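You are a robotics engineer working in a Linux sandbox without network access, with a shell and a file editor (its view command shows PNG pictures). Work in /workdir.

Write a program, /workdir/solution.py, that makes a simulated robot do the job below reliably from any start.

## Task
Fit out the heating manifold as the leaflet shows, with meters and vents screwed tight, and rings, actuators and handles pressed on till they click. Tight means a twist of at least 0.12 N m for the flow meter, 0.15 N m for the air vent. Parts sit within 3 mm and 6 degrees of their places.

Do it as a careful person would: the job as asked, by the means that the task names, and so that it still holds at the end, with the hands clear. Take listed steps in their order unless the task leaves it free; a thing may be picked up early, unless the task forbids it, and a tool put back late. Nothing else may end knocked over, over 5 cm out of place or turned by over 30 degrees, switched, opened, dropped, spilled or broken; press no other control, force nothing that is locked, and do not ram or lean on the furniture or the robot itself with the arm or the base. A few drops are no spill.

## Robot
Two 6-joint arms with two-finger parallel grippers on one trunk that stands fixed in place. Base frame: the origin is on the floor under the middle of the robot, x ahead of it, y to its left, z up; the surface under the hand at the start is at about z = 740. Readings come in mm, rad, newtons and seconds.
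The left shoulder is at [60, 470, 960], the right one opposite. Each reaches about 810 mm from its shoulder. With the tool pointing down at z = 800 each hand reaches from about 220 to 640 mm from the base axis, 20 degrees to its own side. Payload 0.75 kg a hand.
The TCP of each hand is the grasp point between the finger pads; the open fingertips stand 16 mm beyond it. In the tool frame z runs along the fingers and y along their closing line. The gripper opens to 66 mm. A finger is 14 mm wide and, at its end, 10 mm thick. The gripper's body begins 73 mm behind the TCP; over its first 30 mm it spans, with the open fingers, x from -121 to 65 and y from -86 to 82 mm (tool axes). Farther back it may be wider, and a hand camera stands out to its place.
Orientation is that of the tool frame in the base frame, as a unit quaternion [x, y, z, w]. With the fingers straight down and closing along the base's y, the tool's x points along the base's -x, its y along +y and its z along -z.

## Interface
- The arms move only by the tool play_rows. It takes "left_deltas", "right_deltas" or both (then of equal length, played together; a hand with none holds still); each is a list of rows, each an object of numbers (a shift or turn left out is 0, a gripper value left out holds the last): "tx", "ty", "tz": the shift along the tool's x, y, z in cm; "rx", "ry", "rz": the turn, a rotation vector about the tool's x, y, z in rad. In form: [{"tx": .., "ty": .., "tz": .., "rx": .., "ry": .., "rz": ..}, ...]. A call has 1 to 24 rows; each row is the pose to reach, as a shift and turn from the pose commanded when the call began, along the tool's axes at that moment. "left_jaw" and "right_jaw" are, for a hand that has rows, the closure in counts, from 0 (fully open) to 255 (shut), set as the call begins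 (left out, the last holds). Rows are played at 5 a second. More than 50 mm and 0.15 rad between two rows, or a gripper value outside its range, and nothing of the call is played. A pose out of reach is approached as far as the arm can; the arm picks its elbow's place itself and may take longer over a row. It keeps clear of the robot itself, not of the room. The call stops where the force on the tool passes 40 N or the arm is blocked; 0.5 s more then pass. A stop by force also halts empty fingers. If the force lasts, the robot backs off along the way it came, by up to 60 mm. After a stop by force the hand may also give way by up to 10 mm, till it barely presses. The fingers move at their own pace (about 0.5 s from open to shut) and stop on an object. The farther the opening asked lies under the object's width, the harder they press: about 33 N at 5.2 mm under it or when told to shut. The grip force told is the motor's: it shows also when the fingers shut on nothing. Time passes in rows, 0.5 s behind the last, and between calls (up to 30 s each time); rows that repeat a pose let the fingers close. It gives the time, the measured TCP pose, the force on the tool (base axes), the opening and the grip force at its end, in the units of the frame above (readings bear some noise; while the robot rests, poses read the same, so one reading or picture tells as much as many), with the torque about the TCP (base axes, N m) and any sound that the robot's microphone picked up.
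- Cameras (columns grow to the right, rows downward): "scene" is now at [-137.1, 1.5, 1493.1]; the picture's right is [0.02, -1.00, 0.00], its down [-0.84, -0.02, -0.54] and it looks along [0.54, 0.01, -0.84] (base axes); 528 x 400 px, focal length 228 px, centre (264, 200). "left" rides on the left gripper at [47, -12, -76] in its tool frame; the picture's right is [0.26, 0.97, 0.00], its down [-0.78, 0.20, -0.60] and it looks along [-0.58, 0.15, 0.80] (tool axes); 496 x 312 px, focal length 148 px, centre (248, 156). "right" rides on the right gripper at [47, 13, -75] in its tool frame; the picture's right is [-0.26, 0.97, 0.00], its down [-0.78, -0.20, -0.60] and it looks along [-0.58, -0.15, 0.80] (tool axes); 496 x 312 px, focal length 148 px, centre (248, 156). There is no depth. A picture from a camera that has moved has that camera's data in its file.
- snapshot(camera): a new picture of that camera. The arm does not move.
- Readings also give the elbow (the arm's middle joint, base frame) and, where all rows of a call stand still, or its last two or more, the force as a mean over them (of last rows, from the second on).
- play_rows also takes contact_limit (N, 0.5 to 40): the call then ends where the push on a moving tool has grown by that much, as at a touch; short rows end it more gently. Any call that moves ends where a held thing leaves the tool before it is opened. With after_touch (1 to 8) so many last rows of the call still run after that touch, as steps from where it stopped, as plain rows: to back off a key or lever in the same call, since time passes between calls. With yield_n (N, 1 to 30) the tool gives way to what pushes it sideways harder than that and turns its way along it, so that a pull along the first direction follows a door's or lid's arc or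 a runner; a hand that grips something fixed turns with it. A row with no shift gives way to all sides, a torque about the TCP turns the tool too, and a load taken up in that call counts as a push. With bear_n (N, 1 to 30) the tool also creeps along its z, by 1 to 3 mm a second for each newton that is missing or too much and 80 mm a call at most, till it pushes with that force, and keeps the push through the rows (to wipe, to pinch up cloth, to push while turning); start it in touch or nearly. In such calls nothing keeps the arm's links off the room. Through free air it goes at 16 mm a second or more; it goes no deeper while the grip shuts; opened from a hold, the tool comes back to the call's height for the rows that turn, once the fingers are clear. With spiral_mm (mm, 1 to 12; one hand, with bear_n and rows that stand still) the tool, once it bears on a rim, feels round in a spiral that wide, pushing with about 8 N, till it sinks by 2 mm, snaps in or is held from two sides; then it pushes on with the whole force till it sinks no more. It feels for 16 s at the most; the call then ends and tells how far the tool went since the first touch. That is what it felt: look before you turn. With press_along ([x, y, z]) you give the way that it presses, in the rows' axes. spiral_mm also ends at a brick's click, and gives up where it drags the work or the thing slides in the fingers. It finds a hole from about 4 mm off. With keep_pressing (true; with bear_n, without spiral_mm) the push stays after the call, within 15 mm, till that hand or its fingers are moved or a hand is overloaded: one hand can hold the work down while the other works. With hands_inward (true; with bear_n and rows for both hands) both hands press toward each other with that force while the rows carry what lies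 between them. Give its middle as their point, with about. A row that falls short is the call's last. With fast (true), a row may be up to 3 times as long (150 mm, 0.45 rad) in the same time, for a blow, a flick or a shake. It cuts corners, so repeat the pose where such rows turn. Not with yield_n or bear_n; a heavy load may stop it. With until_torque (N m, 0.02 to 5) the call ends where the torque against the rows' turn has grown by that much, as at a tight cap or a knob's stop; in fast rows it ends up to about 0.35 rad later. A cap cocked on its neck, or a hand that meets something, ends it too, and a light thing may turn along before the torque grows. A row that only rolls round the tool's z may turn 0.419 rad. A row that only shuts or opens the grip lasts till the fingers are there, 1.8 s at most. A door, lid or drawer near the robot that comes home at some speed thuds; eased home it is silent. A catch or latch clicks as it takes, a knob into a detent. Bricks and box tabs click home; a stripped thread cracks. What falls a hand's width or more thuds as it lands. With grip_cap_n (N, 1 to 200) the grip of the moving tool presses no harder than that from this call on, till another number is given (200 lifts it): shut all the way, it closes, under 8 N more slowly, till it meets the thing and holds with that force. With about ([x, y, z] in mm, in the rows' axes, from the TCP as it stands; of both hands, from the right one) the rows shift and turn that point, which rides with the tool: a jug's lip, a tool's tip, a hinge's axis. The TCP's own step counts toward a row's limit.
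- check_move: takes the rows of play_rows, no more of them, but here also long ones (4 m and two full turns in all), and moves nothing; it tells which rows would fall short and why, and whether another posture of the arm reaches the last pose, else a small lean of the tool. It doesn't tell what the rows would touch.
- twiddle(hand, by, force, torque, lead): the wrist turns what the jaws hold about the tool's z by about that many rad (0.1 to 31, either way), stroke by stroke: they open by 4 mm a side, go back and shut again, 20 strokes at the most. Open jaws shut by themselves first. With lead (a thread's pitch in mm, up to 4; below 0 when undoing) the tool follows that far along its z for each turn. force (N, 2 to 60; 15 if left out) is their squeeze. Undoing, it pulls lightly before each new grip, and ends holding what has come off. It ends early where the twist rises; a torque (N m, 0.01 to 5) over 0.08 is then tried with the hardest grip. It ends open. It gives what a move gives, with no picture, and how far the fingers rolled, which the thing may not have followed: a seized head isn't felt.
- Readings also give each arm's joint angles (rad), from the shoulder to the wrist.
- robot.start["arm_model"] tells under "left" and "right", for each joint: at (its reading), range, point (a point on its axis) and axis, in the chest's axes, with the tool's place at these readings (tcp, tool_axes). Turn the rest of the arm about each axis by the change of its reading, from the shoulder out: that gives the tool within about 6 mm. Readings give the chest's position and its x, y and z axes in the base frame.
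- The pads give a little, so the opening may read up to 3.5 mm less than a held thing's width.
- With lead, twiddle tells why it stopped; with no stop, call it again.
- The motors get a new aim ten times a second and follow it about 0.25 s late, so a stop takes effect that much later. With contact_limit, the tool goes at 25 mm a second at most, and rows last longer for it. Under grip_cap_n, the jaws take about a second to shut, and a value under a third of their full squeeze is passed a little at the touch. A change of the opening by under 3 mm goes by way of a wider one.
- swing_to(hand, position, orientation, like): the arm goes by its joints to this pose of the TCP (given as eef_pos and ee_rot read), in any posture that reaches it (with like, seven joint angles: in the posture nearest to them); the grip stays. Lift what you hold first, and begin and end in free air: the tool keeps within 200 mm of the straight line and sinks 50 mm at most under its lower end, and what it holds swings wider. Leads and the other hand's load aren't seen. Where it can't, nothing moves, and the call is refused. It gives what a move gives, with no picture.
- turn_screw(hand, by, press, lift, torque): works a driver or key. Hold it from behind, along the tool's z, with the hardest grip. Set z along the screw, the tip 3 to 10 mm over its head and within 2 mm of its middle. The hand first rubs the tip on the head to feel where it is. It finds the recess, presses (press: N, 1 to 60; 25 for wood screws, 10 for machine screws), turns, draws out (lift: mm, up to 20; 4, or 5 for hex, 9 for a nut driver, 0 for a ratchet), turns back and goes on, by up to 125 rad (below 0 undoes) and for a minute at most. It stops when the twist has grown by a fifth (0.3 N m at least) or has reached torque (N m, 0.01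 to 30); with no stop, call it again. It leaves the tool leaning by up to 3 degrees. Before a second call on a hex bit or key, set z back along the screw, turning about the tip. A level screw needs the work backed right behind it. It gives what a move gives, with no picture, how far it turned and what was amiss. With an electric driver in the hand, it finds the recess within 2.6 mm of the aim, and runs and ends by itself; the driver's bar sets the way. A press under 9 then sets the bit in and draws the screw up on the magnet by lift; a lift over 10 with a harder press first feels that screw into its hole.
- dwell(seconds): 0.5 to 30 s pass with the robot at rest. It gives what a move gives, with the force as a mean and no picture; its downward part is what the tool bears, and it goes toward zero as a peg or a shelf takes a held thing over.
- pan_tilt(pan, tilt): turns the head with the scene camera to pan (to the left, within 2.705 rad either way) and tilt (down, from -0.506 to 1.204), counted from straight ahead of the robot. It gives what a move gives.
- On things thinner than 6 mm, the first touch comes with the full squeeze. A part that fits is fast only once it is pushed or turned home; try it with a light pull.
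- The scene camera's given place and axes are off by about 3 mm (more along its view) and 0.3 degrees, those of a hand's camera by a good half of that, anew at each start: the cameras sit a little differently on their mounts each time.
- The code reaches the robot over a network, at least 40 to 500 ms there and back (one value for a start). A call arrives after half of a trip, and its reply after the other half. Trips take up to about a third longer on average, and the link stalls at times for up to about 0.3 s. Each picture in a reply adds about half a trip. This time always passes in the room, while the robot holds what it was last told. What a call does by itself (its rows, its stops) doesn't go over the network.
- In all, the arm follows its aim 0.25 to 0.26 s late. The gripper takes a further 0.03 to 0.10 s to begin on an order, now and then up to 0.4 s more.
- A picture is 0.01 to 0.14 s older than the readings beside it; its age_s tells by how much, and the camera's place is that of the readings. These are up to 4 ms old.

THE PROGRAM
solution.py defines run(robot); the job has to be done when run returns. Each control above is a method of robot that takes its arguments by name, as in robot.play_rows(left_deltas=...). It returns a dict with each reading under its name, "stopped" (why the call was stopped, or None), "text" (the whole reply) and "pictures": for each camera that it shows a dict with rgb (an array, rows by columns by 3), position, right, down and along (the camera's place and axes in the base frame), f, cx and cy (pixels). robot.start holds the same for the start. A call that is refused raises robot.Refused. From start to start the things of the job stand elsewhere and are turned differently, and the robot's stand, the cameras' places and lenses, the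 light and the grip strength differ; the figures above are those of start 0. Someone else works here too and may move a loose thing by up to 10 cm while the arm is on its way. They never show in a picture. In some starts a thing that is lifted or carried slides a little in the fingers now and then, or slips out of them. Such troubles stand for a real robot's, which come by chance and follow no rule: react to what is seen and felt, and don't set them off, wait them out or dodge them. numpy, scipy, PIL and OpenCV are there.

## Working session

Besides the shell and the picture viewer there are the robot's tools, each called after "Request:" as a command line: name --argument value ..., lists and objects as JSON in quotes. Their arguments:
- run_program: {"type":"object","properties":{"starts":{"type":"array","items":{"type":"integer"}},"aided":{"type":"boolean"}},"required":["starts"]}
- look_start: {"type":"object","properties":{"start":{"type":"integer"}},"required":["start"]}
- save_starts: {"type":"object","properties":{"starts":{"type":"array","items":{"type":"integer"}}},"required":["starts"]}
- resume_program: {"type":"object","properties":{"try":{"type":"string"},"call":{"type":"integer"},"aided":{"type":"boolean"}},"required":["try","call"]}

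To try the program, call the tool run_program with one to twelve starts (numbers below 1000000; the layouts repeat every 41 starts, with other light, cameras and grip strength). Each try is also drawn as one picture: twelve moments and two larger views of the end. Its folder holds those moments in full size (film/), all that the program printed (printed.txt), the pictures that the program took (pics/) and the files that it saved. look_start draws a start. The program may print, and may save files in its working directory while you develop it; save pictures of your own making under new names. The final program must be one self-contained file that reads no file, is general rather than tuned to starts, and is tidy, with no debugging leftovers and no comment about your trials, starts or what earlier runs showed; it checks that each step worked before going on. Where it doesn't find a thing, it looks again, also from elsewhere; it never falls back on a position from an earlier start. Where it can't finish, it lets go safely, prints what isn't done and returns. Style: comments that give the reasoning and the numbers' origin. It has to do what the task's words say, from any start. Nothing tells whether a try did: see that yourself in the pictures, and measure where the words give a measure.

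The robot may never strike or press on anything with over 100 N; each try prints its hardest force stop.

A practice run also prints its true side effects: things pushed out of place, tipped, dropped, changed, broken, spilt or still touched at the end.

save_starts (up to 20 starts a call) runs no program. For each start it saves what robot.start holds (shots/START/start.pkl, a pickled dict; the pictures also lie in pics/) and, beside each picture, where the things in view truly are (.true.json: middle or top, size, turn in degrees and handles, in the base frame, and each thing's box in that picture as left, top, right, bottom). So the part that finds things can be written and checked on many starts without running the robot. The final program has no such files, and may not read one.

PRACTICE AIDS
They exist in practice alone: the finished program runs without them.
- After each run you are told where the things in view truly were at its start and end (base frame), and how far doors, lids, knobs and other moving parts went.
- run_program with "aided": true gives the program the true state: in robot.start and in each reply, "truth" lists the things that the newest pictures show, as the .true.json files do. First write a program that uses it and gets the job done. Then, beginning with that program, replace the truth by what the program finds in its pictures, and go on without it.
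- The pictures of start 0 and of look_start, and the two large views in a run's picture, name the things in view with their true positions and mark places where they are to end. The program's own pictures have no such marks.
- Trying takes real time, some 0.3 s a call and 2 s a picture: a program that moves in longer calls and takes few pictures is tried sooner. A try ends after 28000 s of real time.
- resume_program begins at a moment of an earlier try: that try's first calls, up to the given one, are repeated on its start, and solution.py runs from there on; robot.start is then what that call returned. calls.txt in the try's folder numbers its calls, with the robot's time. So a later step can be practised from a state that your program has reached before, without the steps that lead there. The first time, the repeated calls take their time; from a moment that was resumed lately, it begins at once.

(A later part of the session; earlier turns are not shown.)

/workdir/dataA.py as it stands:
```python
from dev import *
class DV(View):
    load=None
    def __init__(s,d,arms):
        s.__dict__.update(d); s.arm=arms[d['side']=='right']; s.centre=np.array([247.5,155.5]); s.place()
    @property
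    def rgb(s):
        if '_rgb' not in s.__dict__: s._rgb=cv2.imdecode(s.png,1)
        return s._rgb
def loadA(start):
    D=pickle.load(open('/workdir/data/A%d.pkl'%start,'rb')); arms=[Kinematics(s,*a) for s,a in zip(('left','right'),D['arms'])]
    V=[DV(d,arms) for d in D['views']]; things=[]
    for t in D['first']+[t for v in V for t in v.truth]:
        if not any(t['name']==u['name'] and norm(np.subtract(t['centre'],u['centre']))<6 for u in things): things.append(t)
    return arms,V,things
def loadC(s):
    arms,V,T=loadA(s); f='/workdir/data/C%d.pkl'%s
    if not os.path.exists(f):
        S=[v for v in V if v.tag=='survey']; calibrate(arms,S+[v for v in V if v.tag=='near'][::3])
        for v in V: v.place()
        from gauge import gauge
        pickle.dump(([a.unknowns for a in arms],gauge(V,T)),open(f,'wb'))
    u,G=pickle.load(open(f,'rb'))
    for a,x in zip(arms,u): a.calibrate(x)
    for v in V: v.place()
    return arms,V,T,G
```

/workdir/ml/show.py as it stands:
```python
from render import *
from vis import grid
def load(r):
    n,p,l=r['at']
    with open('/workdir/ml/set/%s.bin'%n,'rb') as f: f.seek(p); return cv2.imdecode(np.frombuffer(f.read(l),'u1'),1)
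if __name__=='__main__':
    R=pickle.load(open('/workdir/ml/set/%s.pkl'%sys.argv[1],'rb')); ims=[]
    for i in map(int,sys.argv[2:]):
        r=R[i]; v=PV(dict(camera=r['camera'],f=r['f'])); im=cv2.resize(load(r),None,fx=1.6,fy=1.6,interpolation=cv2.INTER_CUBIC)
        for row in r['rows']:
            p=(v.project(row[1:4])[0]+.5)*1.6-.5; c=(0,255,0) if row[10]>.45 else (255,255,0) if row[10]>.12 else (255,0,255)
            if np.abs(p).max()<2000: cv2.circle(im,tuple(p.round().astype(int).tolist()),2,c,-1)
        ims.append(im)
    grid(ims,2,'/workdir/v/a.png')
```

View /workdir/o.png

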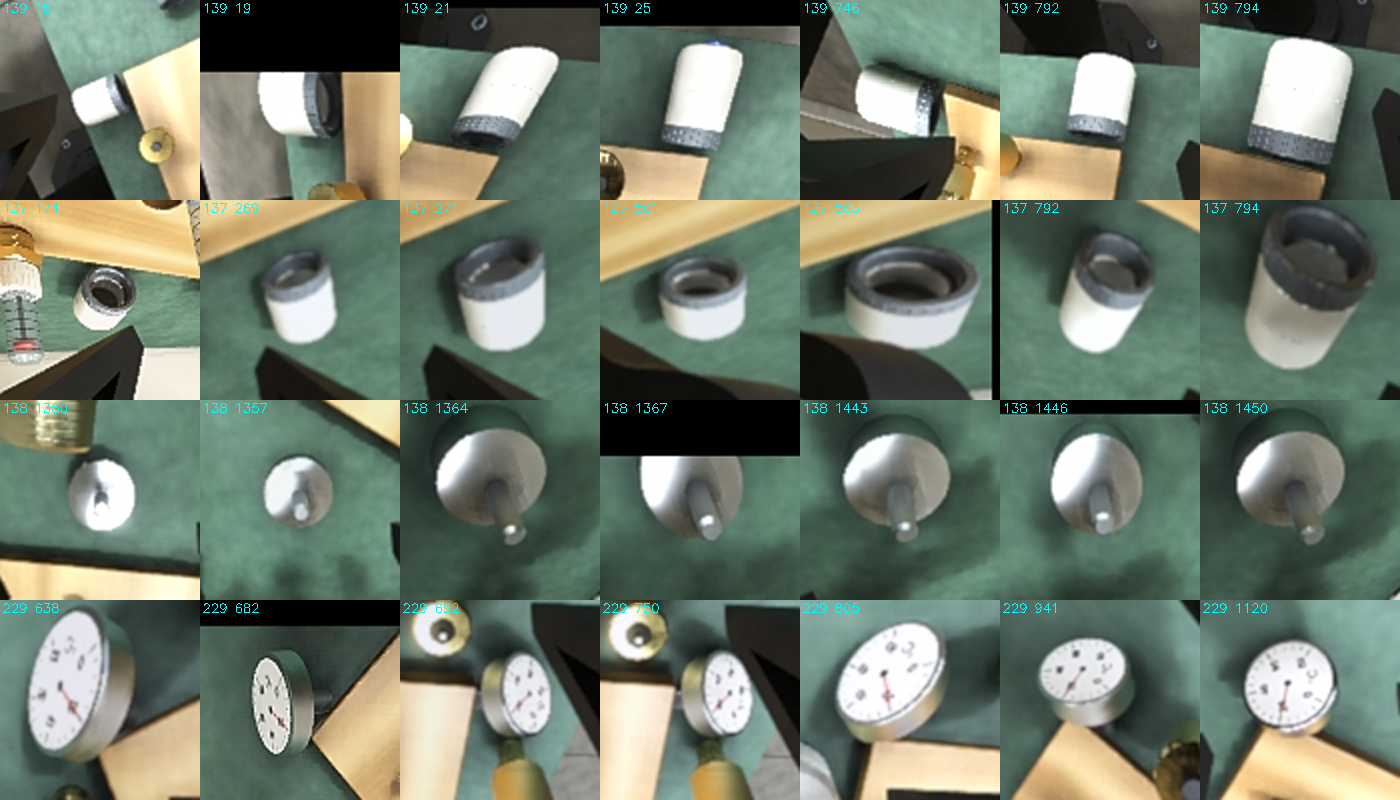

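```bash
cd /workdir/ml; cat fine.py common.py net.py
```

```text
"""the net that corrects a guessed pose"""
from common import *
ZOOM=np.array([.76,1.6,1.5,.88,.8,1.15,1.02,1.02,1.25,1.3,1.5,1.5,1.0,1.0,1.3,.6,.7]); N=64; NK=17
SPEC=((4,32,48,2,9),(2,56,64,2,9),(2,48,96,1,9),(4,144,192,2,1),(1,14,0,0,1)); NCOND=NK*3+4
CW=np.array([1.3,1,1.3,.9,1.2,1.4,1.,1.,1.3,.5,.9,1.,1.2,.5,.07,.04,.4])
def cross(a,b): return a[:,[1,2,0]]*b[:,[2,0,1]]-a[:,[2,0,1]]*b[:,[1,2,0]]
def dot(a,b): return (a*b).sum(1,keepdims=True)
def rot(a,r): t=np.sqrt(dot(r,r))+1e-9; k=r/t; return a*np.cos(t)+cross(k,a)*np.sin(t)+k*dot(k,a)*(1-np.cos(t))
def canon(k,eye,c,a,w,flip):
    """chart axes (n,3,3 columns), distance and condition"""
    z=unit(c-eye); rg=norm(c-eye); hd=((k==6)|(k==7))[:,None]
    a=np.where((k==1)[:,None]&(dot(a,z)>0),-a,a); y=np.where(hd,cross(z,w),-(a-z*dot(a,z))); y=unit(y+1e-6*cross(z,np.array([[.3,.5,.8]]))); y=np.where(dot(y,a)>0,-y,y); x=cross(y,z)*flip[:,None]
    w=np.where(dot(w,x)<0,-w,w); A=np.stack([x,y,z],2); la=np.einsum('ni,nij->nj',a,A); lw=np.einsum('ni,nij->nj',w,A)*hd
    cond=np.zeros((len(k),NCOND),F32); i=np.arange(len(k)); cond[i,k]=1; cond[i,NK+k]=la[:,1]; cond[i,2*NK+k]=la[:,2]; cond[:,-4]=la[:,0]; cond[:,-3]=lw[:,0]; cond[:,-2]=lw[:,2]; cond[:,-1]=100/rg-.6
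    return A,rg*ZOOM[k],cond,la,lw
def weights(rows,rg):
    k=rows[:,0].astype(int); return CW[k]*(rows[:,10]>.35)*(rg<450)*np.where(rg>300,.25,1)*np.where((rg<125)&(k<9),3.5,1)*np.where(rows[:,11]>1.5,rows[:,11]**.6,1)*((k>8)|(rows[:,4]==rows[:,4])|(rows[:,7]==rows[:,7]))
def samples(r,rgb,rng,n,aug=True,level=None):
    rows=r['rows'].astype(float); eye=r['camera'][:3,3]; d=rows[:,1:4]-eye; RG=norm(d); w=weights(rows,RG)
    if w.sum()==0: return []
    n=min(n,int(w.sum()*1.2)+2); i=rng.choice(len(w),n,p=w/w.sum()); k=rows[i,0].astype(int); c=rows[i,1:4]; a=rows[i,4:7]; l=rows[i,7:10]; rg=RG[i]; z=unit(d[i]); hd=(k==6)|(k==7)
    a=np.where((k==1)[:,None],l,a); a=np.where(((k>8)&(k<16))[:,None],EZ,a); a=np.where(((k==12)|(k==13))[:,None],r.get('bar',-EY),a); w=np.where(hd[:,None],l,EX)
    u=rng.random(n) if level is None else np.full(n,level); lv=(u>.5).astype(int)+(u>.82); land=(k>8)&(k<16)
    e=rng.normal(size=(n,3))*(np.array([1.1,2.6,4.5])[lv]/np.minimum(ZOOM[k],1.2))[:,None]; e+=np.nan_to_num(a)*(rng.normal(size=n)*7*(lv==2)*(k<9)*(rng.random(n)<.5))[:,None]; c0=eye+unit(c+e-eye)*(rg*np.exp(rng.normal(size=n)*np.array([.02,.05,.09])[lv]))[:,None]
    t=rng.normal(size=(n,3))*np.where(land,.03,np.array([.055,.17,.42])[lv])[:,None]; wild=(u>.93)&~land&(k<16); t[wild]=unit(t[wild])*rng.uniform(.5,3.14,(wild.sum(),1)); t=np.where((wild&hd)[:,None],w*rng.uniform(-3.14,3.14,(n,1))+.25*t/3,t); a0,w0=rot(a,t),rot(w,t)
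    seen=np.ones(n); H=r.get('hard',()); neg=np.flatnonzero(rng.random(n)<((.26 if len(H) else .11) if level is None else 0))
    for j in neg:
        if len(H) and rng.random()<.65:
            p=np.exp(np.minimum(H[:,10],2)*.5)*np.where(H[:,0]>14,.25,1); h=H[rng.choice(len(H),p=p/p.sum())].astype(float); k[j]=int(h[0]); c0[j]=h[1:4]+rng.normal(size=3)*2.5
            if norm(c0[j]-eye)<330 and rng.random()<.3 and h[3]<860: c0[j]=eye+(c0[j]-eye)*np.exp(rng.normal(0,.1))
            a0[j]=unit(h[4:7]+rng.normal(size=3)*.15) if k[j]!=15 else EZ; w0[j]=unit(h[7:10]+rng.normal(size=3)*.1); seen[j]=-1 if k[j]>14 and not(-520<(c0[j]-r['board'])[1]<330 and r['leaf']) else 0; continue
        m=rng.random(); k[j]=kk=rng.integers(NK) if m<.8 else k[j]
        if m>.4: zz=unit(np.r_[(rng.uniform([0,0],[496,312])-[247.5,155.5])/r['f'],1])@r['camera'][:3,:3].T if m<.8 else unit(z[j]+rng.normal(size=3)*22/rg[j]); c0[j]=eye+zz*(np.clip((eye[2]-rng.uniform(750,860))/max(-zz[2],.3),80,450) if m<.8 and m>.45 else rng.uniform(75,110) if m<.45 else rg[j])
        same=(rows[:,0]==kk)&(rows[:,10]>.05); zz=unit(c0[j]-eye); bad=same.any() and (norm(d[same]-(d[same]@zz)[:,None]*zz)<14/min(ZOOM[kk],1)).any()
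        b=c0[j]-r['board']; seen[j]=-1 if bad or (kk>14 and not(-520<b[1]<400 and r['leaf'])) else 0; a0[j]=EZ if rng.random()<.5 or 8<kk<16 else unit(rng.normal(size=3)); w0[j]=unit(np.cross(a0[j],rng.normal(size=3)))
    A,dist,cond,la,lw=canon(k,eye,c0,a0,w0,rng.choice([-1,1],n)); loc=lambda v:np.einsum('ni,nij->nj',v,A); l=loc(z); ta,tw=loc(a),loc(w)
    ta=np.where((k==1)[:,None]&(dot(ta,la)<0),-ta,ta); tw=np.where(dot(tw,lw)<0,-tw,tw); T=np.zeros((n,13),F32); T[:,0]=seen; T[:,1:3]=2*dist[:,None]*l[:,:2]/np.maximum(1+l[:,2:],.01)/4; T[:,3]=np.log(rg/norm(c0-eye))*12; T[:,4:7]=(ta-la)*4; T[:,7:10]=(tw-lw)*4*hd[:,None]
    T[:,10]=k; T[:,11]=np.where(k>8,2,rows[i,11]!=float(F32(1.001))); T[:,12]=rg
    return [(colour(chart_image(rgb,r['camera'],r['f'],A[j],dist[j],N),rng,aug),cond[j],T[j]) for j in range(n) if seen[j]>=0]
# outputs: 0 seen, 1:3 shift (4 px), 3 log range (1/12), 4:7 axis (1/4), 7:10 wing (1/4), 10:14 log spreads (shift, range, axis across, axis along)
GROUPS=((slice(1,3),.06,1.),(slice(3,4),.04,.8),(slice(4,6),.03,.8),(slice(6,7),.04,.6))
def loss(o,T,S):
    o=o.reshape(len(T),-1); g=np.zeros_like(o); seen=T[:,0]; p=1/(1+np.exp(-np.clip(o[:,0],-20,20))); g[:,0]=(p-seen)*np.where(seen>0,1,3)*3; k=T[:,10]; part=((k<9)|(k==16))*seen; e=o[:,:10]-T[:,:10]; E=[]
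    S['fn']+=((p<.5)*seen).sum(); S['fp']+=((p>.5)*(1-seen)).sum(); S['pos']+=seen.sum(); S['neg']+=(1-seen).sum()+1e-9
    for j,(sl,fl,w) in enumerate(GROUPS):
        m=(seen if j<2 else part)*np.where(k>13,.4,1); d=np.sqrt((e[:,sl]**2).sum(1)+(fl*.5)**2); sg=np.exp(np.clip(o[:,10+j]-1.5,-6,2)); wt=m*w/(sg+fl)**.7; g[:,sl]=e[:,sl]*(wt/d)[:,None]; g[:,10+j]=m*np.clip(1-d/sg,-3,1)*.35; E.append(d)
        if j==2: d=np.sqrt((e[:,7:10]**2).sum(1)+.0004); g[:,7:10]=e[:,7:10]*(wt*((k==6)|(k==7))/d)[:,None]
    S.setdefault('E',[]).append(np.c_[T[:,10:13],E[0]*4/ZOOM[k.astype(int)],E[1]/12*100,E[2]/4*57,E[3]/4*57][seen>0])
    return g.reshape(len(T),1,1,-1)
def fmt(S):
    E=np.vstack(S['E']); o='fn %.3f fp %.3f'%(S['fn']/S['pos'],S['fp']/S['neg'])
    for tag,m in(('R',E[:,1]==1),('S',(E[:,1]==0)&(E[:,2]>125)),('H',(E[:,1]==0)&(E[:,2]<125)),('HR',(E[:,1]==1)&(E[:,2]<125)),('M',(E[:,1]==2)&(E[:,0]<14))): o+=' |%s %.2f %.1f%%'%(tag,*np.median(E[m,3:5],0))+(' %.1f %.1f'%tuple(np.median(E[m,5:],0)) if tag!='M' else '')
    return o
def batch(b): return (np.stack([c[j] for c in b]) for j in range(3))
if __name__=='__main__':
    A=args(batch=64,every=1000); R,Rv=sets(A.val); pw=np.array([(A.runw if r['at'][0][0]=='R' else 1.)*(1.5 if r['real'] else 1) for r in R]); pw/=pw.sum(); rng=np.random.default_rng(0); val=[]
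    for r in [Rv[i] for i in rng.integers(len(Rv),size=400)]: val+=[(np.round((c[0]+1.8)*255/4).astype('u1'),*c[1:]) for c in samples(r,load(r),rng,5,False,.6)]
    def make_step(rng):
        buf=[]; order=[]
        def one(P,G,S):
            for _ in range(A.batch//16):
                while len(buf)<500:
                    if not order: order.extend(rng.choice(len(R),2000,p=pw))
                    r=R[order.pop()]; buf.extend(samples(r,load(r),rng,12))
                b=[]
                for j in rng.integers(480,size=16): buf[j],buf[-1]=buf[-1],buf[j]; b.append(buf.pop())
                x,c,T=batch(b); keep=[]; net.backward(P,keep,c,loss(net.forward(P,x,c,keep),T,S),G)
        return one
    def report(P,S):
        Sv=defaultdict(float); Sv['neg']=1
        for j in range(0,len(val),16): x,c,T=batch(val[j:j+16]); loss(net.forward(P,colour(x,0,False),c),T,Sv)
        return fmt(S)+'  VAL '+fmt(Sv)[18:]
    print(len(R),'pictures'); fit(A,pickle.load(open(A.init,'rb')) if A.init else net.init(SPEC,NCOND,rng),make_step,report)
import os; os.environ['OMP_NUM_THREADS']=os.environ['OPENBLAS_NUM_THREADS']='1'
from show import *
import net,glob,multiprocessing as mp
from collections import defaultdict
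cv2.setNumThreads(1)
_g={}
def chart_image(rgb,cam,f,axes,dist,n):
    if n not in _g: a=np.arange(n,dtype=F32)-F32((n-1)/2); u,v=np.meshgrid(a,a); _g[n]=np.stack([u.ravel(),v.ravel(),np.ones(n*n,F32),(u*u+v*v).ravel()])
    M=((cam[:3,:3].T@axes)[:,[0,1,2,2]]*[1/dist,1/dist,1,-1/(4*dist*dist)]).astype(F32); r=M@_g[n]; z=F32(f)/np.maximum(r[2],F32(.05))
    return cv2.remap(rgb,(r[0]*z+F32(247.5)).reshape(n,n),(r[1]*z+F32(155.5)).reshape(n,n),cv2.INTER_LINEAR)
_r=np.random.default_rng(5); LUTS=[(np.clip((np.arange(256)[:,None]/255)**np.exp(_r.normal(0,.1))*np.exp(_r.normal(0,.12)+_r.normal(0,.03,3)),0,1)*4-1.8).reshape(256,1,3).astype(F32) for _ in range(500)]
SATS=[(s*np.eye(3)+(1-s)/3).astype(F32) for s in np.exp(_r.normal(0,.13,50))]
def colour(im,rng,aug=True):
    if not aug: return im.astype(F32)*F32(4/255)-F32(1.8)
    u=rng.random(4)
    if u[0]<.1: im=cv2.GaussianBlur(im,(0,0),.5+6*u[0])
    x=cv2.LUT(im,LUTS[int(u[1]*500)]); return cv2.transform(x,SATS[int(u[3]*50)]) if u[2]<.4 else x
def ns(G):
    X=G/(np.linalg.norm(G)+1e-9); t=X.shape[0]>X.shape[1]; X=X.T if t else X
    for _ in range(5): A=X@X.T; X=3.4445*X+(-4.775*A+2.0315*A@A)@X
    return X.T if t else X
def views(buf,P0):
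    a=np.frombuffer(buf,F32); o=0; out=[]
    for l in P0:
        out.append([])
        for p in l: out[-1].append(a[o:o+p.size].reshape(p.shape)); o+=p.size
    return out
def sets(val):
    R,Rv=[],[]
    for f in sorted(glob.glob('/workdir/ml/set/*.pkl')): (Rv if os.path.basename(f)[:-4] in val.split(',') else R).extend(r for r in pickle.load(open(f,'rb')) if 'real' in r)
    return R,Rv
def args(**d):
    import argparse; ap=argparse.ArgumentParser(); ap.add_argument('out'); ap.add_argument('--init')
    for k,v in dict(dict(steps=2000,lr=2e-3,wd=.03,every=500,val='S116,S117',runw=1.,warm=150),**d).items(): ap.add_argument('--'+k,type=type(v),default=v)
    return ap.parse_args()
def fit(A,P0,make_step,report,tie=None):
    """make_step(rng) gives a function that adds one batch's gradient"""
    n=sum(p.size for l in P0 for p in l); print(n,'weights',flush=True); ctx=mp.get_context('fork'); pb=ctx.RawArray('f',n); gb=[ctx.RawArray('f',n) for _ in range(2)]; bar=ctx.Barrier(2); P=views(pb,P0); GG=[views(g,P0) for g in gb]
    for l,m in zip(P,P0):
        for p,q in zip(l,m): p[...]=q
    def worker(me):
        one=make_step(np.random.default_rng([me,int(time.time())])); S=defaultdict(float); t0=time.time(); mine=[(i,j) for i in range(len(P)) for j in range(len(P[i])) if i%2==me]
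        M={k:np.zeros_like(P[k[0]][k[1]]) for k in mine}; V={k:np.zeros_like(M[k]) for k in mine}; flat=np.frombuffer(gb[me],F32)
        for step in range(1,A.steps+1):
            flat[:]=0; one(P,GG[me],S); bar.wait(); lr=A.lr*min(step/A.warm,1,(1-step/(A.steps+1))/.8+.003)
            for i,j in mine:
                g=GG[0][i][j]+GG[1][i][j]; p=P[i][j]; m=M[i,j]; v=V[i,j]
                if not np.isfinite(g).all(): continue
                if tie: g=tie(i,j,g)
                if j!=1 and i<len(P)-1: m*=F32(.95); m+=g; p*=F32(1-lr*A.wd); p-=F32(lr*.2*np.sqrt(max(g.shape)))*ns(g+F32(.95)*m)
                else: m+=F32(.1)*(g-m); v+=F32(.005)*(g*g-v); p-=F32(lr*(1.5 if j==1 else .3))*m/(np.sqrt(v/F32(1-.995**step))+F32(1e-3))
                if tie and step%50==0: p[...]=tie(i,j,p)
            bar.wait()
            if me==0 and (step%A.every==0 or step==A.steps): print(step,int(time.time()-t0),report(P,S),flush=True); S.clear(); pickle.dump([[p.copy() for p in l] for l in P],open(A.out,'wb'))
    ctx.Process(target=worker,args=(1,),daemon=True).start(); worker(0)
import numpy as np
from numpy.lib.stride_tricks import as_strided
F32=np.float32
# a net is a list of layers [first, bias, second]; second None: fold f x f cells and mix
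def init(spec,ncond,rng):
    P=[]; c=3
    for f,w,h,n,k in spec:
        P.append([rng.normal(0,1/np.sqrt(c*f*f),(c*f*f,w)),np.zeros((ncond,w))]); c=w
        for _ in range(n): P.append([rng.normal(0,np.sqrt(1.5/(k*w)),(k*w,h)),np.zeros((ncond,h)),rng.normal(0,.4/np.sqrt(h),(h,w))])
    P[-1][0]*=0
    return [[p.astype(F32) for p in l] for l in P]
def s2d(x,f): n,h,w,c=x.shape; return x.reshape(n,h//f,f,w//f,f*c).transpose(0,1,3,2,4).reshape(n,h//f,w//f,f*f*c)
def d2s(x,f): n,h,w,c=x.shape; return x.reshape(n,h,w,f,c//f).transpose(0,1,3,2,4).reshape(n,h*f,w*f,c//f//f)
def cols(x):
    n,h,w,c=x.shape; p=np.zeros((n,h+2,w+2,c),F32); p[:,1:-1,1:-1]=x; s=p.strides
    return as_strided(p,(n,h,w,3,3*c),(s[0],s[1],s[2],s[1],4)).reshape(n*h*w,9*c)
def forward(P,x,cond,keep=None):
    for l in P:
        n=len(x); f=int(round(np.sqrt(len(l[0])/x.shape[3])))
        if len(l)==2: x=s2d(x,f)
        m=cols(x) if len(l)==3 and f==3 else x.reshape(-1,x.shape[3]); a=(m@l[0]).reshape(*x.shape[:3],-1); a+=(cond@l[1])[:,None,None]
        if len(l)==3: np.maximum(a,0,out=a)
        if keep is not None: keep.append((x,a,f))
        x=a if len(l)==2 else x+(a.reshape(-1,a.shape[3])@l[2]).reshape(x.shape)
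    return x
def backward(P,keep,cond,g,G):
    for i in range(len(P)-1,-1,-1):
        l=P[i]; x,a,f=keep.pop(); n=len(x); w=x.shape[3]; h=a.shape[3]; xf=x.reshape(-1,w); g=g.reshape(len(xf),-1)
        if len(l)==3: af=a.reshape(-1,h); G[i][2]+=af.T@g; d=g@l[2].T; d*=af>0
        else: d=g
        G[i][1]+=cond.T@(np.ones(len(d)//n,F32)@d.reshape(n,-1,h))
        if len(l)==3 and f==3:
            c=cols(d.reshape(a.shape)); G[i][0]+=(xf.T@c).reshape(w,9,h)[:,::-1].transpose(1,0,2).reshape(9*w,h); g+=c@l[0].reshape(9,w,h)[::-1].transpose(0,2,1).reshape(9*h,w)
        else:
            G[i][0]+=xf.T@d
            if len(l)==3: g+=d@l[0].T
            elif i: g=d2s((d@l[0].T).reshape(x.shape),f)
```

```bash
cd /workdir/ml; cat det.py; sed -n 1,154p render.py | cut -c1-260
```

```text
"""the net that proposes things; weights tied under quarter turns"""
from common import *
NC,NO=17,9; SPEC=((4,32,32,2,9),(2,64,64,4,9),(1,96,192,1,1),(1,NC*NO,0,0,1))
CW=np.array([1.2,1,1.5,.8,1.2,1.3,1.3,1.3,1.2,.45,.9,1.1,1.1,.5,.15,.2,.6])
def crop(r,rgb,rng,n,aug=True):
    rows=r['rows']; cam=r['camera']; eye=cam[:3,3]; d=rows[:,1:4]-eye; rg=norm(d); d=d/rg[:,None]; k=rows[:,0].astype(int); vis=rows[:,10]
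    w=CW[k]*(vis>.4)*(rg<480)*np.where(rg<125,.08,1)*np.where((rows[:,11]==1)&(k<9),1.5,1)*np.where(rows[:,11]>1.5,rows[:,11],1)
    H=r.get('hard',())
    if len(H) and rng.random()<.3:
        p=np.exp(np.minimum(H[:,10],2)*.5)*np.where(H[:,0]>14,.25,1); h=H[rng.choice(len(H),p=p/p.sum())]; z=unit(h[1:4]-eye); dist=np.clip((eye[2]-775)*1.1*2/(1+max(-z[2],.5)),90,480)*np.exp(rng.uniform(-.2,.15)); jit=n*.2
    elif rng.random()<.15 or w.sum()==0:
        z=unit(np.r_[(rng.uniform([0,0],[496,312])-[247.5,155.5])/r['f'],1])@cam[:3,:3].T; dist=np.clip((eye[2]-rng.uniform(750,820))/max(-z[2],.45),90,480); jit=0
    else:
        i=rng.choice(len(w),p=w/w.sum()); z=d[i]; dist=rg[i]*np.exp(rng.uniform(-.36,.3)+(rng.uniform(0,.22) if 8<k[i]<14 else 0)); jit=n*.25
    x=unit(np.cross(z,rng.normal(size=3))); y=np.cross(z,x); z=unit(z+(x*rng.uniform(-1,1)+y*rng.uniform(-1,1))*jit/dist); x=unit(x-z*(x@z)); axes=np.c_[x,np.cross(z,x)*rng.choice([-1,1]),z]
    x=colour(chart_image(rgb,cam,r['f'],axes,dist,n),rng,aug)
    l=d@axes; p=l[:,:2]/np.maximum(1+l[:,2:],1e-3); px=2*dist*p+(n-1)/2; sc=dist*(1+(p*p).sum(1))/rg; m=n//8
    T=np.zeros((m,m,NC),F32); W=np.ones((m,m,NC),F32); regs=[]; cx=np.arange(m)*8+3.5; b=eye+z*dist-r['board']
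    if not(-520<b[1]<330 and r['leaf']): W[...,16]=0
    if b[1]>420: W[...,15]=0
    if r.get('partial'): W*=.1
    use=np.flatnonzero((np.abs(px-(n-1)/2)<n/2+12).all(1)&(vis>.06)&(sc>.4)&(sc<2.3)); pos=[]
    for i in use:
        dx,dy=px[i,0]-cx,px[i,1]-cx; dd=np.hypot(dx[None],dy[:,None]); edge=n/2-np.abs(px[i]-(n-1)/2).max(); good=vis[i]>.4 and .62<sc[i]<1.75 and rg[i]<520 and edge>3
        W[...,k[i]][dd<(11 if good else 16)]=0
        if good: pos.append((i,dx,dy,dd,edge))
    for i,dx,dy,dd,edge in pos:
        T[...,k[i]][dd<6.5]=1; W[...,k[i]][dd<6.5]=1; iy,ix=np.nonzero(dd<10.5); t=np.full((len(ix),NO),np.nan,F32); t[:,1]=dx[ix]/8; t[:,2]=dy[iy]/8; t[:,3]=np.log(sc[i])*5
        def local(a): a=a@axes; return a-(l[i]+EZ)*(a@(l[i]+EZ))/(1+l[i,2])+2*EZ*(a@l[i])
        if rows[i,4]==rows[i,4]: t[:,4:7]=local(rows[i,4:7])
        if rows[i,7]==rows[i,7]:
            a=local(rows[i,7:10])
            if k[i]==1: t[:,4:7]=a*-np.sign(a[2])
            else: t[:,7:]=a[0]**2-a[1]**2,2*a[0]*a[1]
        ww=np.where(dd[iy,ix]<6.5,1,.35); regs.append((iy,ix,k[i],t,ww/ww.sum()*(.3 if k[i] in(14,15) else 1)*np.clip(edge/24,.2,1)*min(vis[i]+.2,1),rows[i,11]!=F32(1.001)))
    return x,T,W,regs
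LW=np.array([0,1.2,1.2,.7,2.5,2.5,2.5,1.6,1.6],F32)
def loss(out,batch,S):
    shape=out.shape; out=out.reshape(*shape[:3],NC,NO); g=np.zeros_like(out); T=np.stack([b[1] for b in batch]); W=np.stack([b[2] for b in batch]); p=1/(1+np.exp(-np.clip(out[...,0],-25,25))); e=p-T
    g[...,0]=W*e*np.where(T>0,1.,np.abs(e)*.9+.1)*1.5; S['heat']+=float((W*e*e).sum()); S['n']+=len(batch); S['fp']+=float(((p>.3)*(W>0)*(T==0)).sum())
    R=[(np.full(len(r[0]),j),r[0],r[1],np.full(len(r[0]),r[2]),r[3],r[4],np.full(len(r[0]),r[5]),np.full(len(r[0]),p[j,r[0],r[1],r[2]].max())) for j,b in enumerate(batch) for r in b[3] if len(r[0])]
    if R:
        j,iy,ix,k,t,w,real,top=(np.concatenate(c) for c in zip(*R)); o=out[j,iy,ix,k]; e=np.nan_to_num(o-t); err=np.hypot(e[:,1],e[:,2])*8; gr=np.zeros_like(e)
        for sl,delta in((slice(1,3),.06),(slice(3,4),.06),(slice(4,7),.04),(slice(7,9),.05)): gr[:,sl]=e[:,sl]/np.sqrt((e[:,sl]**2).sum(1,keepdims=True)+delta**2)
        np.add.at(g,(j,iy,ix,k),gr*LW*w[:,None].astype(F32))
        for tag,m in(('R',real&(k<9)),('S',~real),('M',(k>8)&(k<14))):
            S[tag+'w']+=w[m].sum(); S[tag+'miss']+=(w*(top<.3))[m].sum()*100; S[tag+'off']+=(w*err)[m].sum(); S[tag+'sc']+=(w*np.abs(e[:,3])*20)[m].sum(); S[tag+'ax']+=(w*norm(e[:,4:7])*57)[m].sum()
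    return g.reshape(shape)
def stream(R,pw,rng,n,per):
    buf=[]
    while True:
        for i in rng.choice(len(R),512,p=pw):
            rgb=load(R[i]); buf+=[crop(R[i],rgb,rng,n) for _ in range(per)]
            while len(buf)>(200 if n==96 else 30): j=rng.integers(len(buf)); buf[j],buf[-1]=buf[-1],buf[j]; yield buf.pop()
def fmt(S): return 'heat %.3f fp %.3f '%(S['heat']/S['n'],S['fp']/S['n'])+' '.join('|%s %.1f%% %.2f %.1f %.1f'%(t,*(S[t+k]/max(S[t+'w'],1e-9) for k in('miss','off','sc','ax'))) for t in 'RSM')
def sides(P):
    c=3; out=[]
    for l in P: out.append(int(round(np.sqrt(len(l[0])/c)))); c=l[-1].shape[1] if len(l)==3 else l[0].shape[1]
    return out
def quarter(w,f,first,k):
    """the weights (f*f*cin, cout) for the copy turned by k quarters"""
    w=np.rot90(w.reshape(f,f,-1,w.shape[-1]),k); return (w if first else np.roll(w,k*w.shape[2]//4,2)).reshape(-1,w.shape[-1])
def make_tie(P):
    fs=sides(P); n=len(P)
    def tie(i,j,g):
        if i==n-1: return g
        q=g.shape[1]//4
        if j==1: return np.tile(g.reshape(len(g),4,q).mean(1),4)
        f=fs[i] if j==0 else 1; b=sum(quarter(g[:,k*q:(k+1)*q],f,i==0,-k) for k in range(4))*F32(.25)
        return np.hstack([quarter(b,f,i==0,k) for k in range(4)])
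    return tie
if __name__=='__main__':
    A=args(batch=12,every=1000); R,Rv=sets(A.val); pw=np.array([(A.runw if r['at'][0][0]=='R' else 1.)*(1.5 if r['real'] else 1) for r in R]); pw/=pw.sum(); rng=np.random.default_rng(0); val=[]
    for r in [Rv[i] for i in rng.integers(len(Rv),size=500)]: c=crop(r,load(r),rng,96,False); val.append((np.round((c[0]+1.8)*255/4).astype('u1'),*c[1:]))
    if A.init: P0=pickle.load(open(A.init,'rb')); tie=make_tie(P0)
    else:
        P0=net.init(SPEC,1,rng); tie=make_tie(P0); P0=[[tie(i,j,p)*F32(2) for j,p in enumerate(l)] for i,l in enumerate(P0)]; P0[-1][1][0,::NO]=-5
    def make_step(rng):
        small,big=stream(R,pw,rng,96,5),stream(R,pw,rng,160,2)
        def one(P,G,S):
            for src,cnt in [(small,4)]*(A.batch//6)+[(big,1)]*(A.batch//12):
                b=[next(src) for _ in range(cnt)]; keep=[]; c=np.ones((cnt,1),F32); out=net.forward(P,np.stack([c[0] for c in b]),c,keep); net.backward(P,keep,c,loss(out,b,S),G)
        return one
    def report(P,S):
        Sv=defaultdict(float)
        for j in range(0,len(val),4): loss(net.forward(P,colour(np.stack([c[0] for c in val[j:j+4]]),0,False),np.ones((4,1),F32)),val[j:j+4],Sv)
        return fmt(S)+'  VAL '+fmt(Sv)
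    print(len(R),'pictures'); fit(A,P0,make_step,report,tie)
"""dev only: sphere-traced parts for training pictures"""
import sys; sys.path.insert(0,'/workdir')
from dataA import *
F32=np.float32
NAMES=['flow meter','lock ring','valve insert','valve actuator','air vent','dial thermometer','blue wing handle','red wing handle','inlet cap','port','well','stem','inlet','plug','sleeve','pack','corner']
K={n:i for i,n in enumerate(NAMES)}
LEN={0:72,1:13,2:31,3:52.5,4:67,5:34,6:21,7:21,8:20}
PROF={0:[(0,8),(4.4,8),(4.4,.6),(5,0),(8.2,0),(9.5,1),(9.5,13.5),(11.5,13.5),(11.5,21),(9.75,21),(9.75,36),(7,36),(7,69.5),(5,72),(0,72)],
1:[(10.3,0),(13.5,0),(14.5,1),(14.5,12),(13.5,13),(10.3,13)],
2:[(0,9),(4.5,9),(4.5,.8),(5.3,0),(7.8,0),(8.8,.5),(9.3,1.5),(9.3,13.5),(11.4,13.5),(11.4,22.3),(10.7,23),(5,23),(5,26),(1.5,26),(1.5,31),(0,31)],
3:[(15,0),(19.2,0),(19.2,10),(19.5,10),(19.5,46),(19,48.5),(17,50),(8,51),(8,52.5),(0,52.5),(0,11),(15,11)],
4:[(4,0),(7.2,0),(7.75,.8),(7.75,12.5),(9.5,12.5),(9.5,19),(11,19),(14.75,23),(14.75,52.5),(15.5,52.5),(15.5,58),(14.5,59),(4.25,60),(4.25,66.3),(3.6,67),(0,67),(0,6),(4,6)],
5:[(0,0),(3.3,0),(4.25,1.2),(4.25,21),(6,21),(6,22),(19,22),(19,33.3),(18.3,34),(0,34)],
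8:[(17,0),(19,0),(19,18.8),(17.8,20),(0,20),(0,17),(17,17)],
'sl':[(10.5,0),(13.5,0),(13.5,16),(10.5,16)],'sm':[(9,0),(12,0),(12,16),(9,16)],'ss':[(5.5,0),(8.5,0),(8.5,23),(5.5,23)],
'vp':[(0,0),(13,0),(13,18),(16.5,18),(16.5,24),(14.5,24),(14.5,34),(10,34),(10,20),(0,20)],'mp':[(0,0),(13.5,0),(13.5,34),(10,34),(10,20),(0,20)],
'ap':[(0,0),(12,0),(12,34),(8,34),(8,20),(0,20)],'we':[(0,0),(9,0),(9,42),(5,42),(5,20),(0,20)],'st':[(0,0),(9,0),(9,32),(4,32),(4,41),(0,41)],
'bar':[(0,0),(16.5,0),(16.5,17),(21,17),(20,24),(20,70),(19.5,70),(19.5,324),(0,324)]}
HEX={0:(13.5,21),4:(12.5,19)}
PP=8.; _S={}
def table(k):
    if k not in _S:
        p=np.array(PROF[k],float); L=p[:,1].max(); R=p[:,0].max(); pp=PP if L<100 else 2.; z,r=np.indices((int((L+16)*pp),int((R+8)*pp)))/pp; z=z-8; d=np.full(z.shape,99.); ins=np.zeros(z.shape,bool)
        for a,b in zip(p,np.roll(p,-1,0)):
            e=b-a
            if e[1]: ins^=((a[1]>z+1e-4)!=(b[1]>z+1e-4))&(r+1e-4<a[0]+(z-a[1])*e[0]/e[1])
            if a[0] or b[0]: t=np.clip(((r-a[0])*e[0]+(z-a[1])*e[1])/(e@e),0,1); d=np.minimum(d,np.hypot(r-a[0]-t*e[0],z-a[1]-t*e[1]))
        _S[k]=(cv2.GaussianBlur(np.where(ins,-d,d).astype(F32),(0,0),1.5)-F32(.1),L,R+(2 if k in HEX else 0),pp)
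    return _S[k]
def rbox(x,y,z,h,r):
    a,b,c=np.abs(x)-(h[0]-r),np.abs(y)-(h[1]-r),np.abs(z)-(h[2]-r)
    return np.sqrt(np.maximum(a,0)**2+np.maximum(b,0)**2+np.maximum(c,0)**2)+np.minimum(np.maximum(a,np.maximum(b,c)),0)-r
def size(k): return (21,27) if k in (6,7) else table(k)[1:3]
def sdf(k,x,y,z):
    """z from the foot"""
    if k in (6,7):
        d=np.minimum(rbox(x,y,z-8.5,(7.5,6.5,8.5),1.),rbox(np.abs(x)-16.5,y,z-14,(9.5,4,7),2.2))
        return np.maximum(d,-rbox(x,y,z,(4.6,3.2,9),.3))
    d,L,R,pp=table(k); r=np.sqrt(x*x+y*y)
    if k in HEX:
        ax,ay=np.abs(x),np.abs(y); r=np.where((z>HEX[k][0]-.2)&(z<HEX[k][1]+.2),np.maximum(ay,F32(.866)*ax+F32(.5)*ay),r)
    n=len(r); m=-n%512
    u=np.concatenate([r*F32(pp),np.zeros(m,F32)]).reshape(-1,512); v=np.concatenate([(z+8)*F32(pp),np.zeros(m,F32)]).reshape(-1,512)
    return cv2.remap(d,u,v,cv2.INTER_LINEAR,borderMode=cv2.BORDER_REPLICATE).ravel()[:n]
def trace(k,T,eye,rays,steps=40,eps=.06):
    """T: pose of the middle. returns indices, range, local points, local rays"""
    L,R=size(k); o=((eye-T[:3,3])@T[:3,:3]+[0,0,L/2]).astype(F32); d=rays@T[:3,:3].astype(F32)
    hi=np.array([R+.5,(7 if k in(6,7) else R+.5),L+.5],F32); lo=-hi; lo[2]=-.5
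    with np.errstate(all='ignore'): a,b=(lo-o)/d,(hi-o)/d
    t0=np.maximum(np.minimum(a,b).max(1),1); t1=np.maximum(a,b).min(1); idx=np.flatnonzero(t1>t0)
    t,t1=t0[idx],t1[idx]; dx,dy,dz=(np.ascontiguousarray(d[idx,i]) for i in range(3)); HI,HT=[],[]
    for it in range(steps):
        if not len(idx): break
        s=sdf(k,o[0]+t*dx,o[1]+t*dy,o[2]+t*dz); t=t+s; hit=s<(eps if it<steps-1 else .5)
        HI.append(idx[hit]); HT.append(t[hit]); go=~hit&(t<t1); idx,t,t1,dx,dy,dz=idx[go],t[go],t1[go],dx[go],dy[go],dz[go]
    if not HI: return np.zeros(0,int),np.zeros(0,F32),None,None
    idx,t=np.concatenate(HI),np.concatenate(HT); return idx,t,o+t[:,None]*d[idx],d[idx]
BRASS=(.80,.56,.17); STEEL=(.72,.72,.72)
def material(k,p,d,n,rng):
    x,y,z=p.T; r=np.hypot(x,y); az=np.arctan2(y,x); N=len(p); col=np.zeros((N,3),F32); met=np.zeros(N,F32); al=np.ones(N,F32); side=np.abs(n[:,2])<.5
    def put(m,c,me=0): col[m]=np.array(c)*np.exp(rng.normal(0,.03,3)+rng.normal(0,.08)); met[m]=me
    def knurl(m,cnt,a): m=m&side; s=(a*np.sin(cnt*az[m]))[:,None]; n[m]=unit(n[m]+s*np.c_[-np.sin(az[m]),np.cos(az[m]),0*az[m]]); col[m]*=1-.35*np.abs(s)
    def thread(m): m=m&side; n[m]=unit(n[m]+.45*np.sin(z[m]*4.2+az[m])[:,None]*EZ)
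    A=np.ones(N,bool)
    if k==0:
        put(A,BRASS,1); col[(r<4.7)&(z<9)&(z>.7)]*=.15; thread((z<13)&(r>8)); put((abs(z-2.5)<.6)&side,(.05,.04,.03)); m=z>21.15; put(m,(.85,.85,.83)); knurl(m&(z<35.8),24,.3)
        m=(z>36.15)|((z>35.5)&(r<7.2)); put(m,(.52,.56,.6)); al[m]=rng.uniform(.5,.8)
        t=-(x*d[:,0]+y*d[:,1])/np.maximum(d[:,0]**2+d[:,1]**2,1e-4); c=p+t[:,None]*d; off=np.hypot(c[:,0],c[:,1]); sl=np.abs(d[:,2])/np.sqrt(np.maximum(1-d[:,2]**2,1e-4))
        w=m&(off<.9)&(c[:,2]>36)&(c[:,2]<62); put(w,(.1,.1,.1)); al[w]=.85
        w=m&(off<5.2)&(abs(c[:,2]-63)<1.8+np.sqrt(np.maximum(27-off**2,0))*sl); put(w,(.65,.17,.2) if rng.random()<.5 else (.7,.33,.36)); al[w]=.9
        w=m&side&(z<66)&((z-36)%5.5<.55)&(np.sin(az*2)>-.7); put(w,(.1,.1,.12)); al[w]=.85
    elif k==1: put(A,(.55,.015,.018)); knurl(r>14,24,.35); col[r<11.2]*=.6
    elif k==2:
        put(A,BRASS,1); col[(r<4.8)&(z<10)&(z>.8)]*=.12; put(side&(r>8)&((abs(z-4.5)<.6)|(abs(z-9)<.6)),(.04,.03,.02)); put((z>23.1)|((z>22.5)&(r<5.2)),(.04,.04,.045)); put(z>26.15,STEEL,.6)
    elif k==3:
        put(A,(.85,.85,.84)); m=z<10; put(m,(.16,.17,.2)); knurl(m&(r>18),36,.4); put((z>51.1)|((z>50)&(r<8.2)),(.03,.13,.68)); m=(r<15.3)&(z<13); col[m]*=rng.uniform(.25,.8)
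    elif k==4:
        put(A,BRASS,1); thread((z<12.4)&(r>7)); knurl((z>52.5)&(z<58),30,.4); put((z>60.3)|((z>59)&(r<4.6)),(.025,.025,.028)); col[(r<4.2)&(z<7)]*=.2
    elif k==5:
        put(A,STEEL,1); m=(z>33.5)&(r<17.3); put(m,(.9,.9,.9)); put(m&(r<1.2),(.03,.03,.03)); put(m&(r>14.5)&(r<16.3)&(np.sin(az*30)>.6)&(az>-2.2),(.45,.45,.45))
        put(m&(abs(r-10.5)<1.7)&(np.sin(az*6)>.55)&(np.sin(x*3.1)*np.sin(y*2.7+x)>-.25),(.2,.2,.2)); put(m&(abs(y)<.5)&(x>1)&(x<14),(.7,.1,.05))
    elif k in(6,7): put(A,(.015,.09,.43) if k==6 else (.55,.015,.018)); put((z>16.5)&(r<3.3),STEEL,.5); col[(abs(x)<4.8)&(abs(y)<3.4)&(z<9.5)]*=.25
    elif k==8:
        put(A,(.8,.56,.015)); knurl(r>18.5,36,.45); m=(r<17.3)&(z<18); col[m]*=rng.uniform(.4,.85)
    return col,met,al
class Light:
    def __init__(s,rng,white):
        s.white=(white*np.exp(rng.normal(0,.22))*np.exp(rng.normal(0,.025,3))).astype(F32); s.dirs=unit(rng.normal(0,.7,(3,3))*[1,1,.2]+EZ).astype(F32); s.pw=rng.dirichlet([1,1,1])*rng.uniform(.5,1.1)
        s.amb=rng.uniform(.08,.5); s.low=rng.uniform(.25,.9); s.sky=np.exp(rng.uniform(-3.2,-.5)); s.w=rng.normal(0,2.2,(4,3)).astype(F32); s.ph=rng.uniform(0,7,4).astype(F32); s.shine=rng.choice([15,40,100]); s.spec=rng.uniform(.5,7); s.rough=np.exp(rng.unifo
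def shade(k,T,p,d,light,rng,ground,floor):
    e=F32(.2); x,y,z=(np.ascontiguousarray(c) for c in p.T); s0=sdf(k,x,y,z)
    n=unit(np.c_[sdf(k,x+e,y,z)-s0,sdf(k,x,y+e,z)-s0,sdf(k,x,y,z+e)-s0]).astype(F32); q=p+4*n
    ao=np.clip(sdf(k,*(np.ascontiguousarray(c) for c in q.T))/4,0,1)*.6+.4
    col,met,al=material(k,p,d,n,rng); R=T[:3,:3].astype(F32); n=n@R.T; d=d@R.T; P=(p-[0,0,LEN[k]/2])@R.T+T[:3,3]
    ref=d-2*np.sum(d*n,1,keepdims=True)*n; g=ground(P,ref); up=n[:,2:]*.5+.5
    ao=ao*(1-(1-light.low)*np.exp(-np.maximum(P[:,2]-floor,0)/22)*np.clip(1.15-n[:,2],0,1))
    dif=light.white*(light.amb*(.3+.7*up)+(np.maximum(n@light.dirs.T,0)@light.pw)[:,None])+.35*(1-up)*g.mean(0)
    sp=(np.maximum(ref@light.dirs.T,0)**light.shine@light.pw)[:,None]*light.spec*light.white
    sky=light.white*(light.sky*np.exp(.45*np.sin(ref@light.w.T+light.ph).sum(1)))[:,None]; t=np.clip(.5+ref[:,2:]*4,0,1)
    env=(t*sky+(1-t)*g)*(1-light.rough)+light.rough*dif; fres=.012+.3*(1-np.abs(np.sum(d*n,1,keepdims=True)))**5; m=met[:,None]
    return (m*col*(env+3*sp)+(1-m)*(col*dif+fres*env+.25*sp))*ao[:,None],al
def window(v,k,T,pad=2):
    L,R=size(k); c=np.array([[a,b,z] for a in(-R,R) for b in(-R,R) for z in(-L/2,L/2)]); px,d=v.project(apply(T,c))
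    if (d<3).all(): return None
    if (d<3).any(): px=np.clip(px,-999,999)
    lo=np.maximum(np.floor(px.min(0))-pad,0).astype(int); hi=np.minimum(np.ceil(px.max(0))+pad+1,[496,312]).astype(int)
    return None if (hi<=lo).any() else (slice(lo[1],hi[1]),slice(lo[0],hi[0]))
def grid_rays(v,w,ss):
    ys=(np.arange(w[0].start*ss,w[0].stop*ss)+.5)/ss-.5; xs=(np.arange(w[1].start*ss,w[1].stop*ss)+.5)/ss-.5
    r=np.empty((len(ys),len(xs),3),F32); r[...,0]=((xs-247.5)/v.f)[None]; r[...,1]=((ys-155.5)/v.f)[:,None]; r[...,2]=1
    r/=np.sqrt((r*r).sum(2))[...,None]; return r.reshape(-1,3)@v.camera[:3,:3].T.astype(F32),r.shape[:2]
def depth_of(v,k,T):
    w=window(v,k,T,0)
    if w is None: return None
    rays,sh=grid_rays(v,w,1); idx,t,_,_=trace(k,T,v.eye,rays,14,.4); D=np.full(sh[0]*sh[1],np.inf,F32); D[idx]=t; return w,D.reshape(sh)
def draw(v,img,depth,k,T,light,rng,blur,floor,sharp=0):
    """img: linear float picture, changed in place. returns window and the part's own depth"""
    w=window(v,k,T,4)
    if w is None: return None
    ss=2 if (w[0].stop-w[0].start)*(w[1].stop-w[1].start)<9000 else 1
    rays,sh=grid_rays(v,w,ss); idx,t,p,d=trace(k,T,v.eye,rays)
    if len(idx)<8: return None
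    def ground(P,ref):
        Q=P+ref*np.clip((floor-P[:,2])/np.minimum(ref[:,2],-.05),0,150)[:,None]; Q[:,2]=floor; px=np.clip(v.project(Q)[0],0,[495,311]).astype(int); return v.soft[px[:,1],px[:,0]]
    c,al=shade(k,T,p,d,light,rng,ground,floor); D=np.full(sh[0]*sh[1],np.inf,F32); D[idx]=t; D=D.reshape(sh)
    front=t<np.repeat(np.repeat(depth[w],ss,0),ss,1).ravel()[idx]+.3; al=al*front
    layer=np.zeros((sh[0]*sh[1],4),F32); layer[idx]=np.c_[np.minimum(c,1.5)*al[:,None],al]; layer=layer.reshape(*sh,4)
    if ss>1: layer=cv2.resize(layer,None,fx=.5,fy=.5,interpolation=cv2.INTER_AREA)
    a=layer[...,3:]; cg=np.minimum(layer[...,:3]/np.maximum(a,1e-4),1)**(1/2.2); layer=np.dstack([cg*a,a]); layer=cv2.GaussianBlur(layer,(0,0),blur)
    if sharp: layer=layer+sharp*(layer-cv2.GaussianBlur(layer,(0,0),1.))
    img[w]=img[w]*(1-layer[...,3:])+layer[...,:3]; D=D[::ss,::ss]; depth[w]=np.minimum(depth[w],D); return w,D
def frame(c,a,spin=0.):
    return pose(c,swing(EZ,unit(a))@turn([0,0,spin]))
def prep(v):
    im=v.rgb.astype(F32)/255; v.soft=cv2.blur(im,(7,7))**2.2; m=cloth_mask(v.rgb)>0
    return im,(np.median(v.soft[m],0)/np.array([.083,.162,.121]) if m.sum()>2000 else np.ones(3))
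if __name__=='__main__':
    from vis import *
    rng=np.random.default_rng(0); C={}; t0=0; n=0
    for s in range(100,108):
        arms,V,T,G=loadC(s)
        for t in T:
            if t['name'] not in K or t['tilt']>0: continue
            k=K[t['name']]; c=apply(G,[t['centre']])[0]; c[2]=t['foot_top_z'][0]+LEN[k]/2
            for v in best_views(V,c+np.array([[25,0,0],[-25,0,0],[0,25,0],[0,-25,0],[0,0,30]]),1,side=1.0):
                r=norm(v.eye-c); C.setdefault(k,[]).append((r*(v.project(c)[1]/r)**1.5*(1+1.5*unit(v.eye-c)[2]),v,c,t))
    ims=[]
    for k in (0,2,3,4,5,6,1,8):
        for _,v,c,t in sorted(C[k],key=lambda x:x[0])[:4]:
            h=42 if k in(0,4) else 32; ims.append(virtual(v,c,h,170).rgb); im,white=prep(v)
            m=np.zeros((312,496),'u1'); Tp=frame(c,EZ,t['yaw']*DEG); w,D=depth_of(v,k,Tp); m[w]=np.isfinite(D); im=cv2.inpaint(v.rgb,cv2.dilate(m,np.ones((7,7))),3,cv2.INPAINT_TELEA).astype(F32)/255
            a=time.time(); draw(v,im,np.full((312,496),np.inf,F32),k,Tp,Light(rng,white),rng,.5,t['foot_top_z'][0],.3); t0+=time.time()-a; n+=1
            u=PV(dict(rgb=np.clip(im*255,0,255).astype('u1'),camera=v.camera,f=v.f)); ims.append(virtual(u,c,h,170).rgb)
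    grid(ims,8,'v/a.png'); print(t0/n)
```

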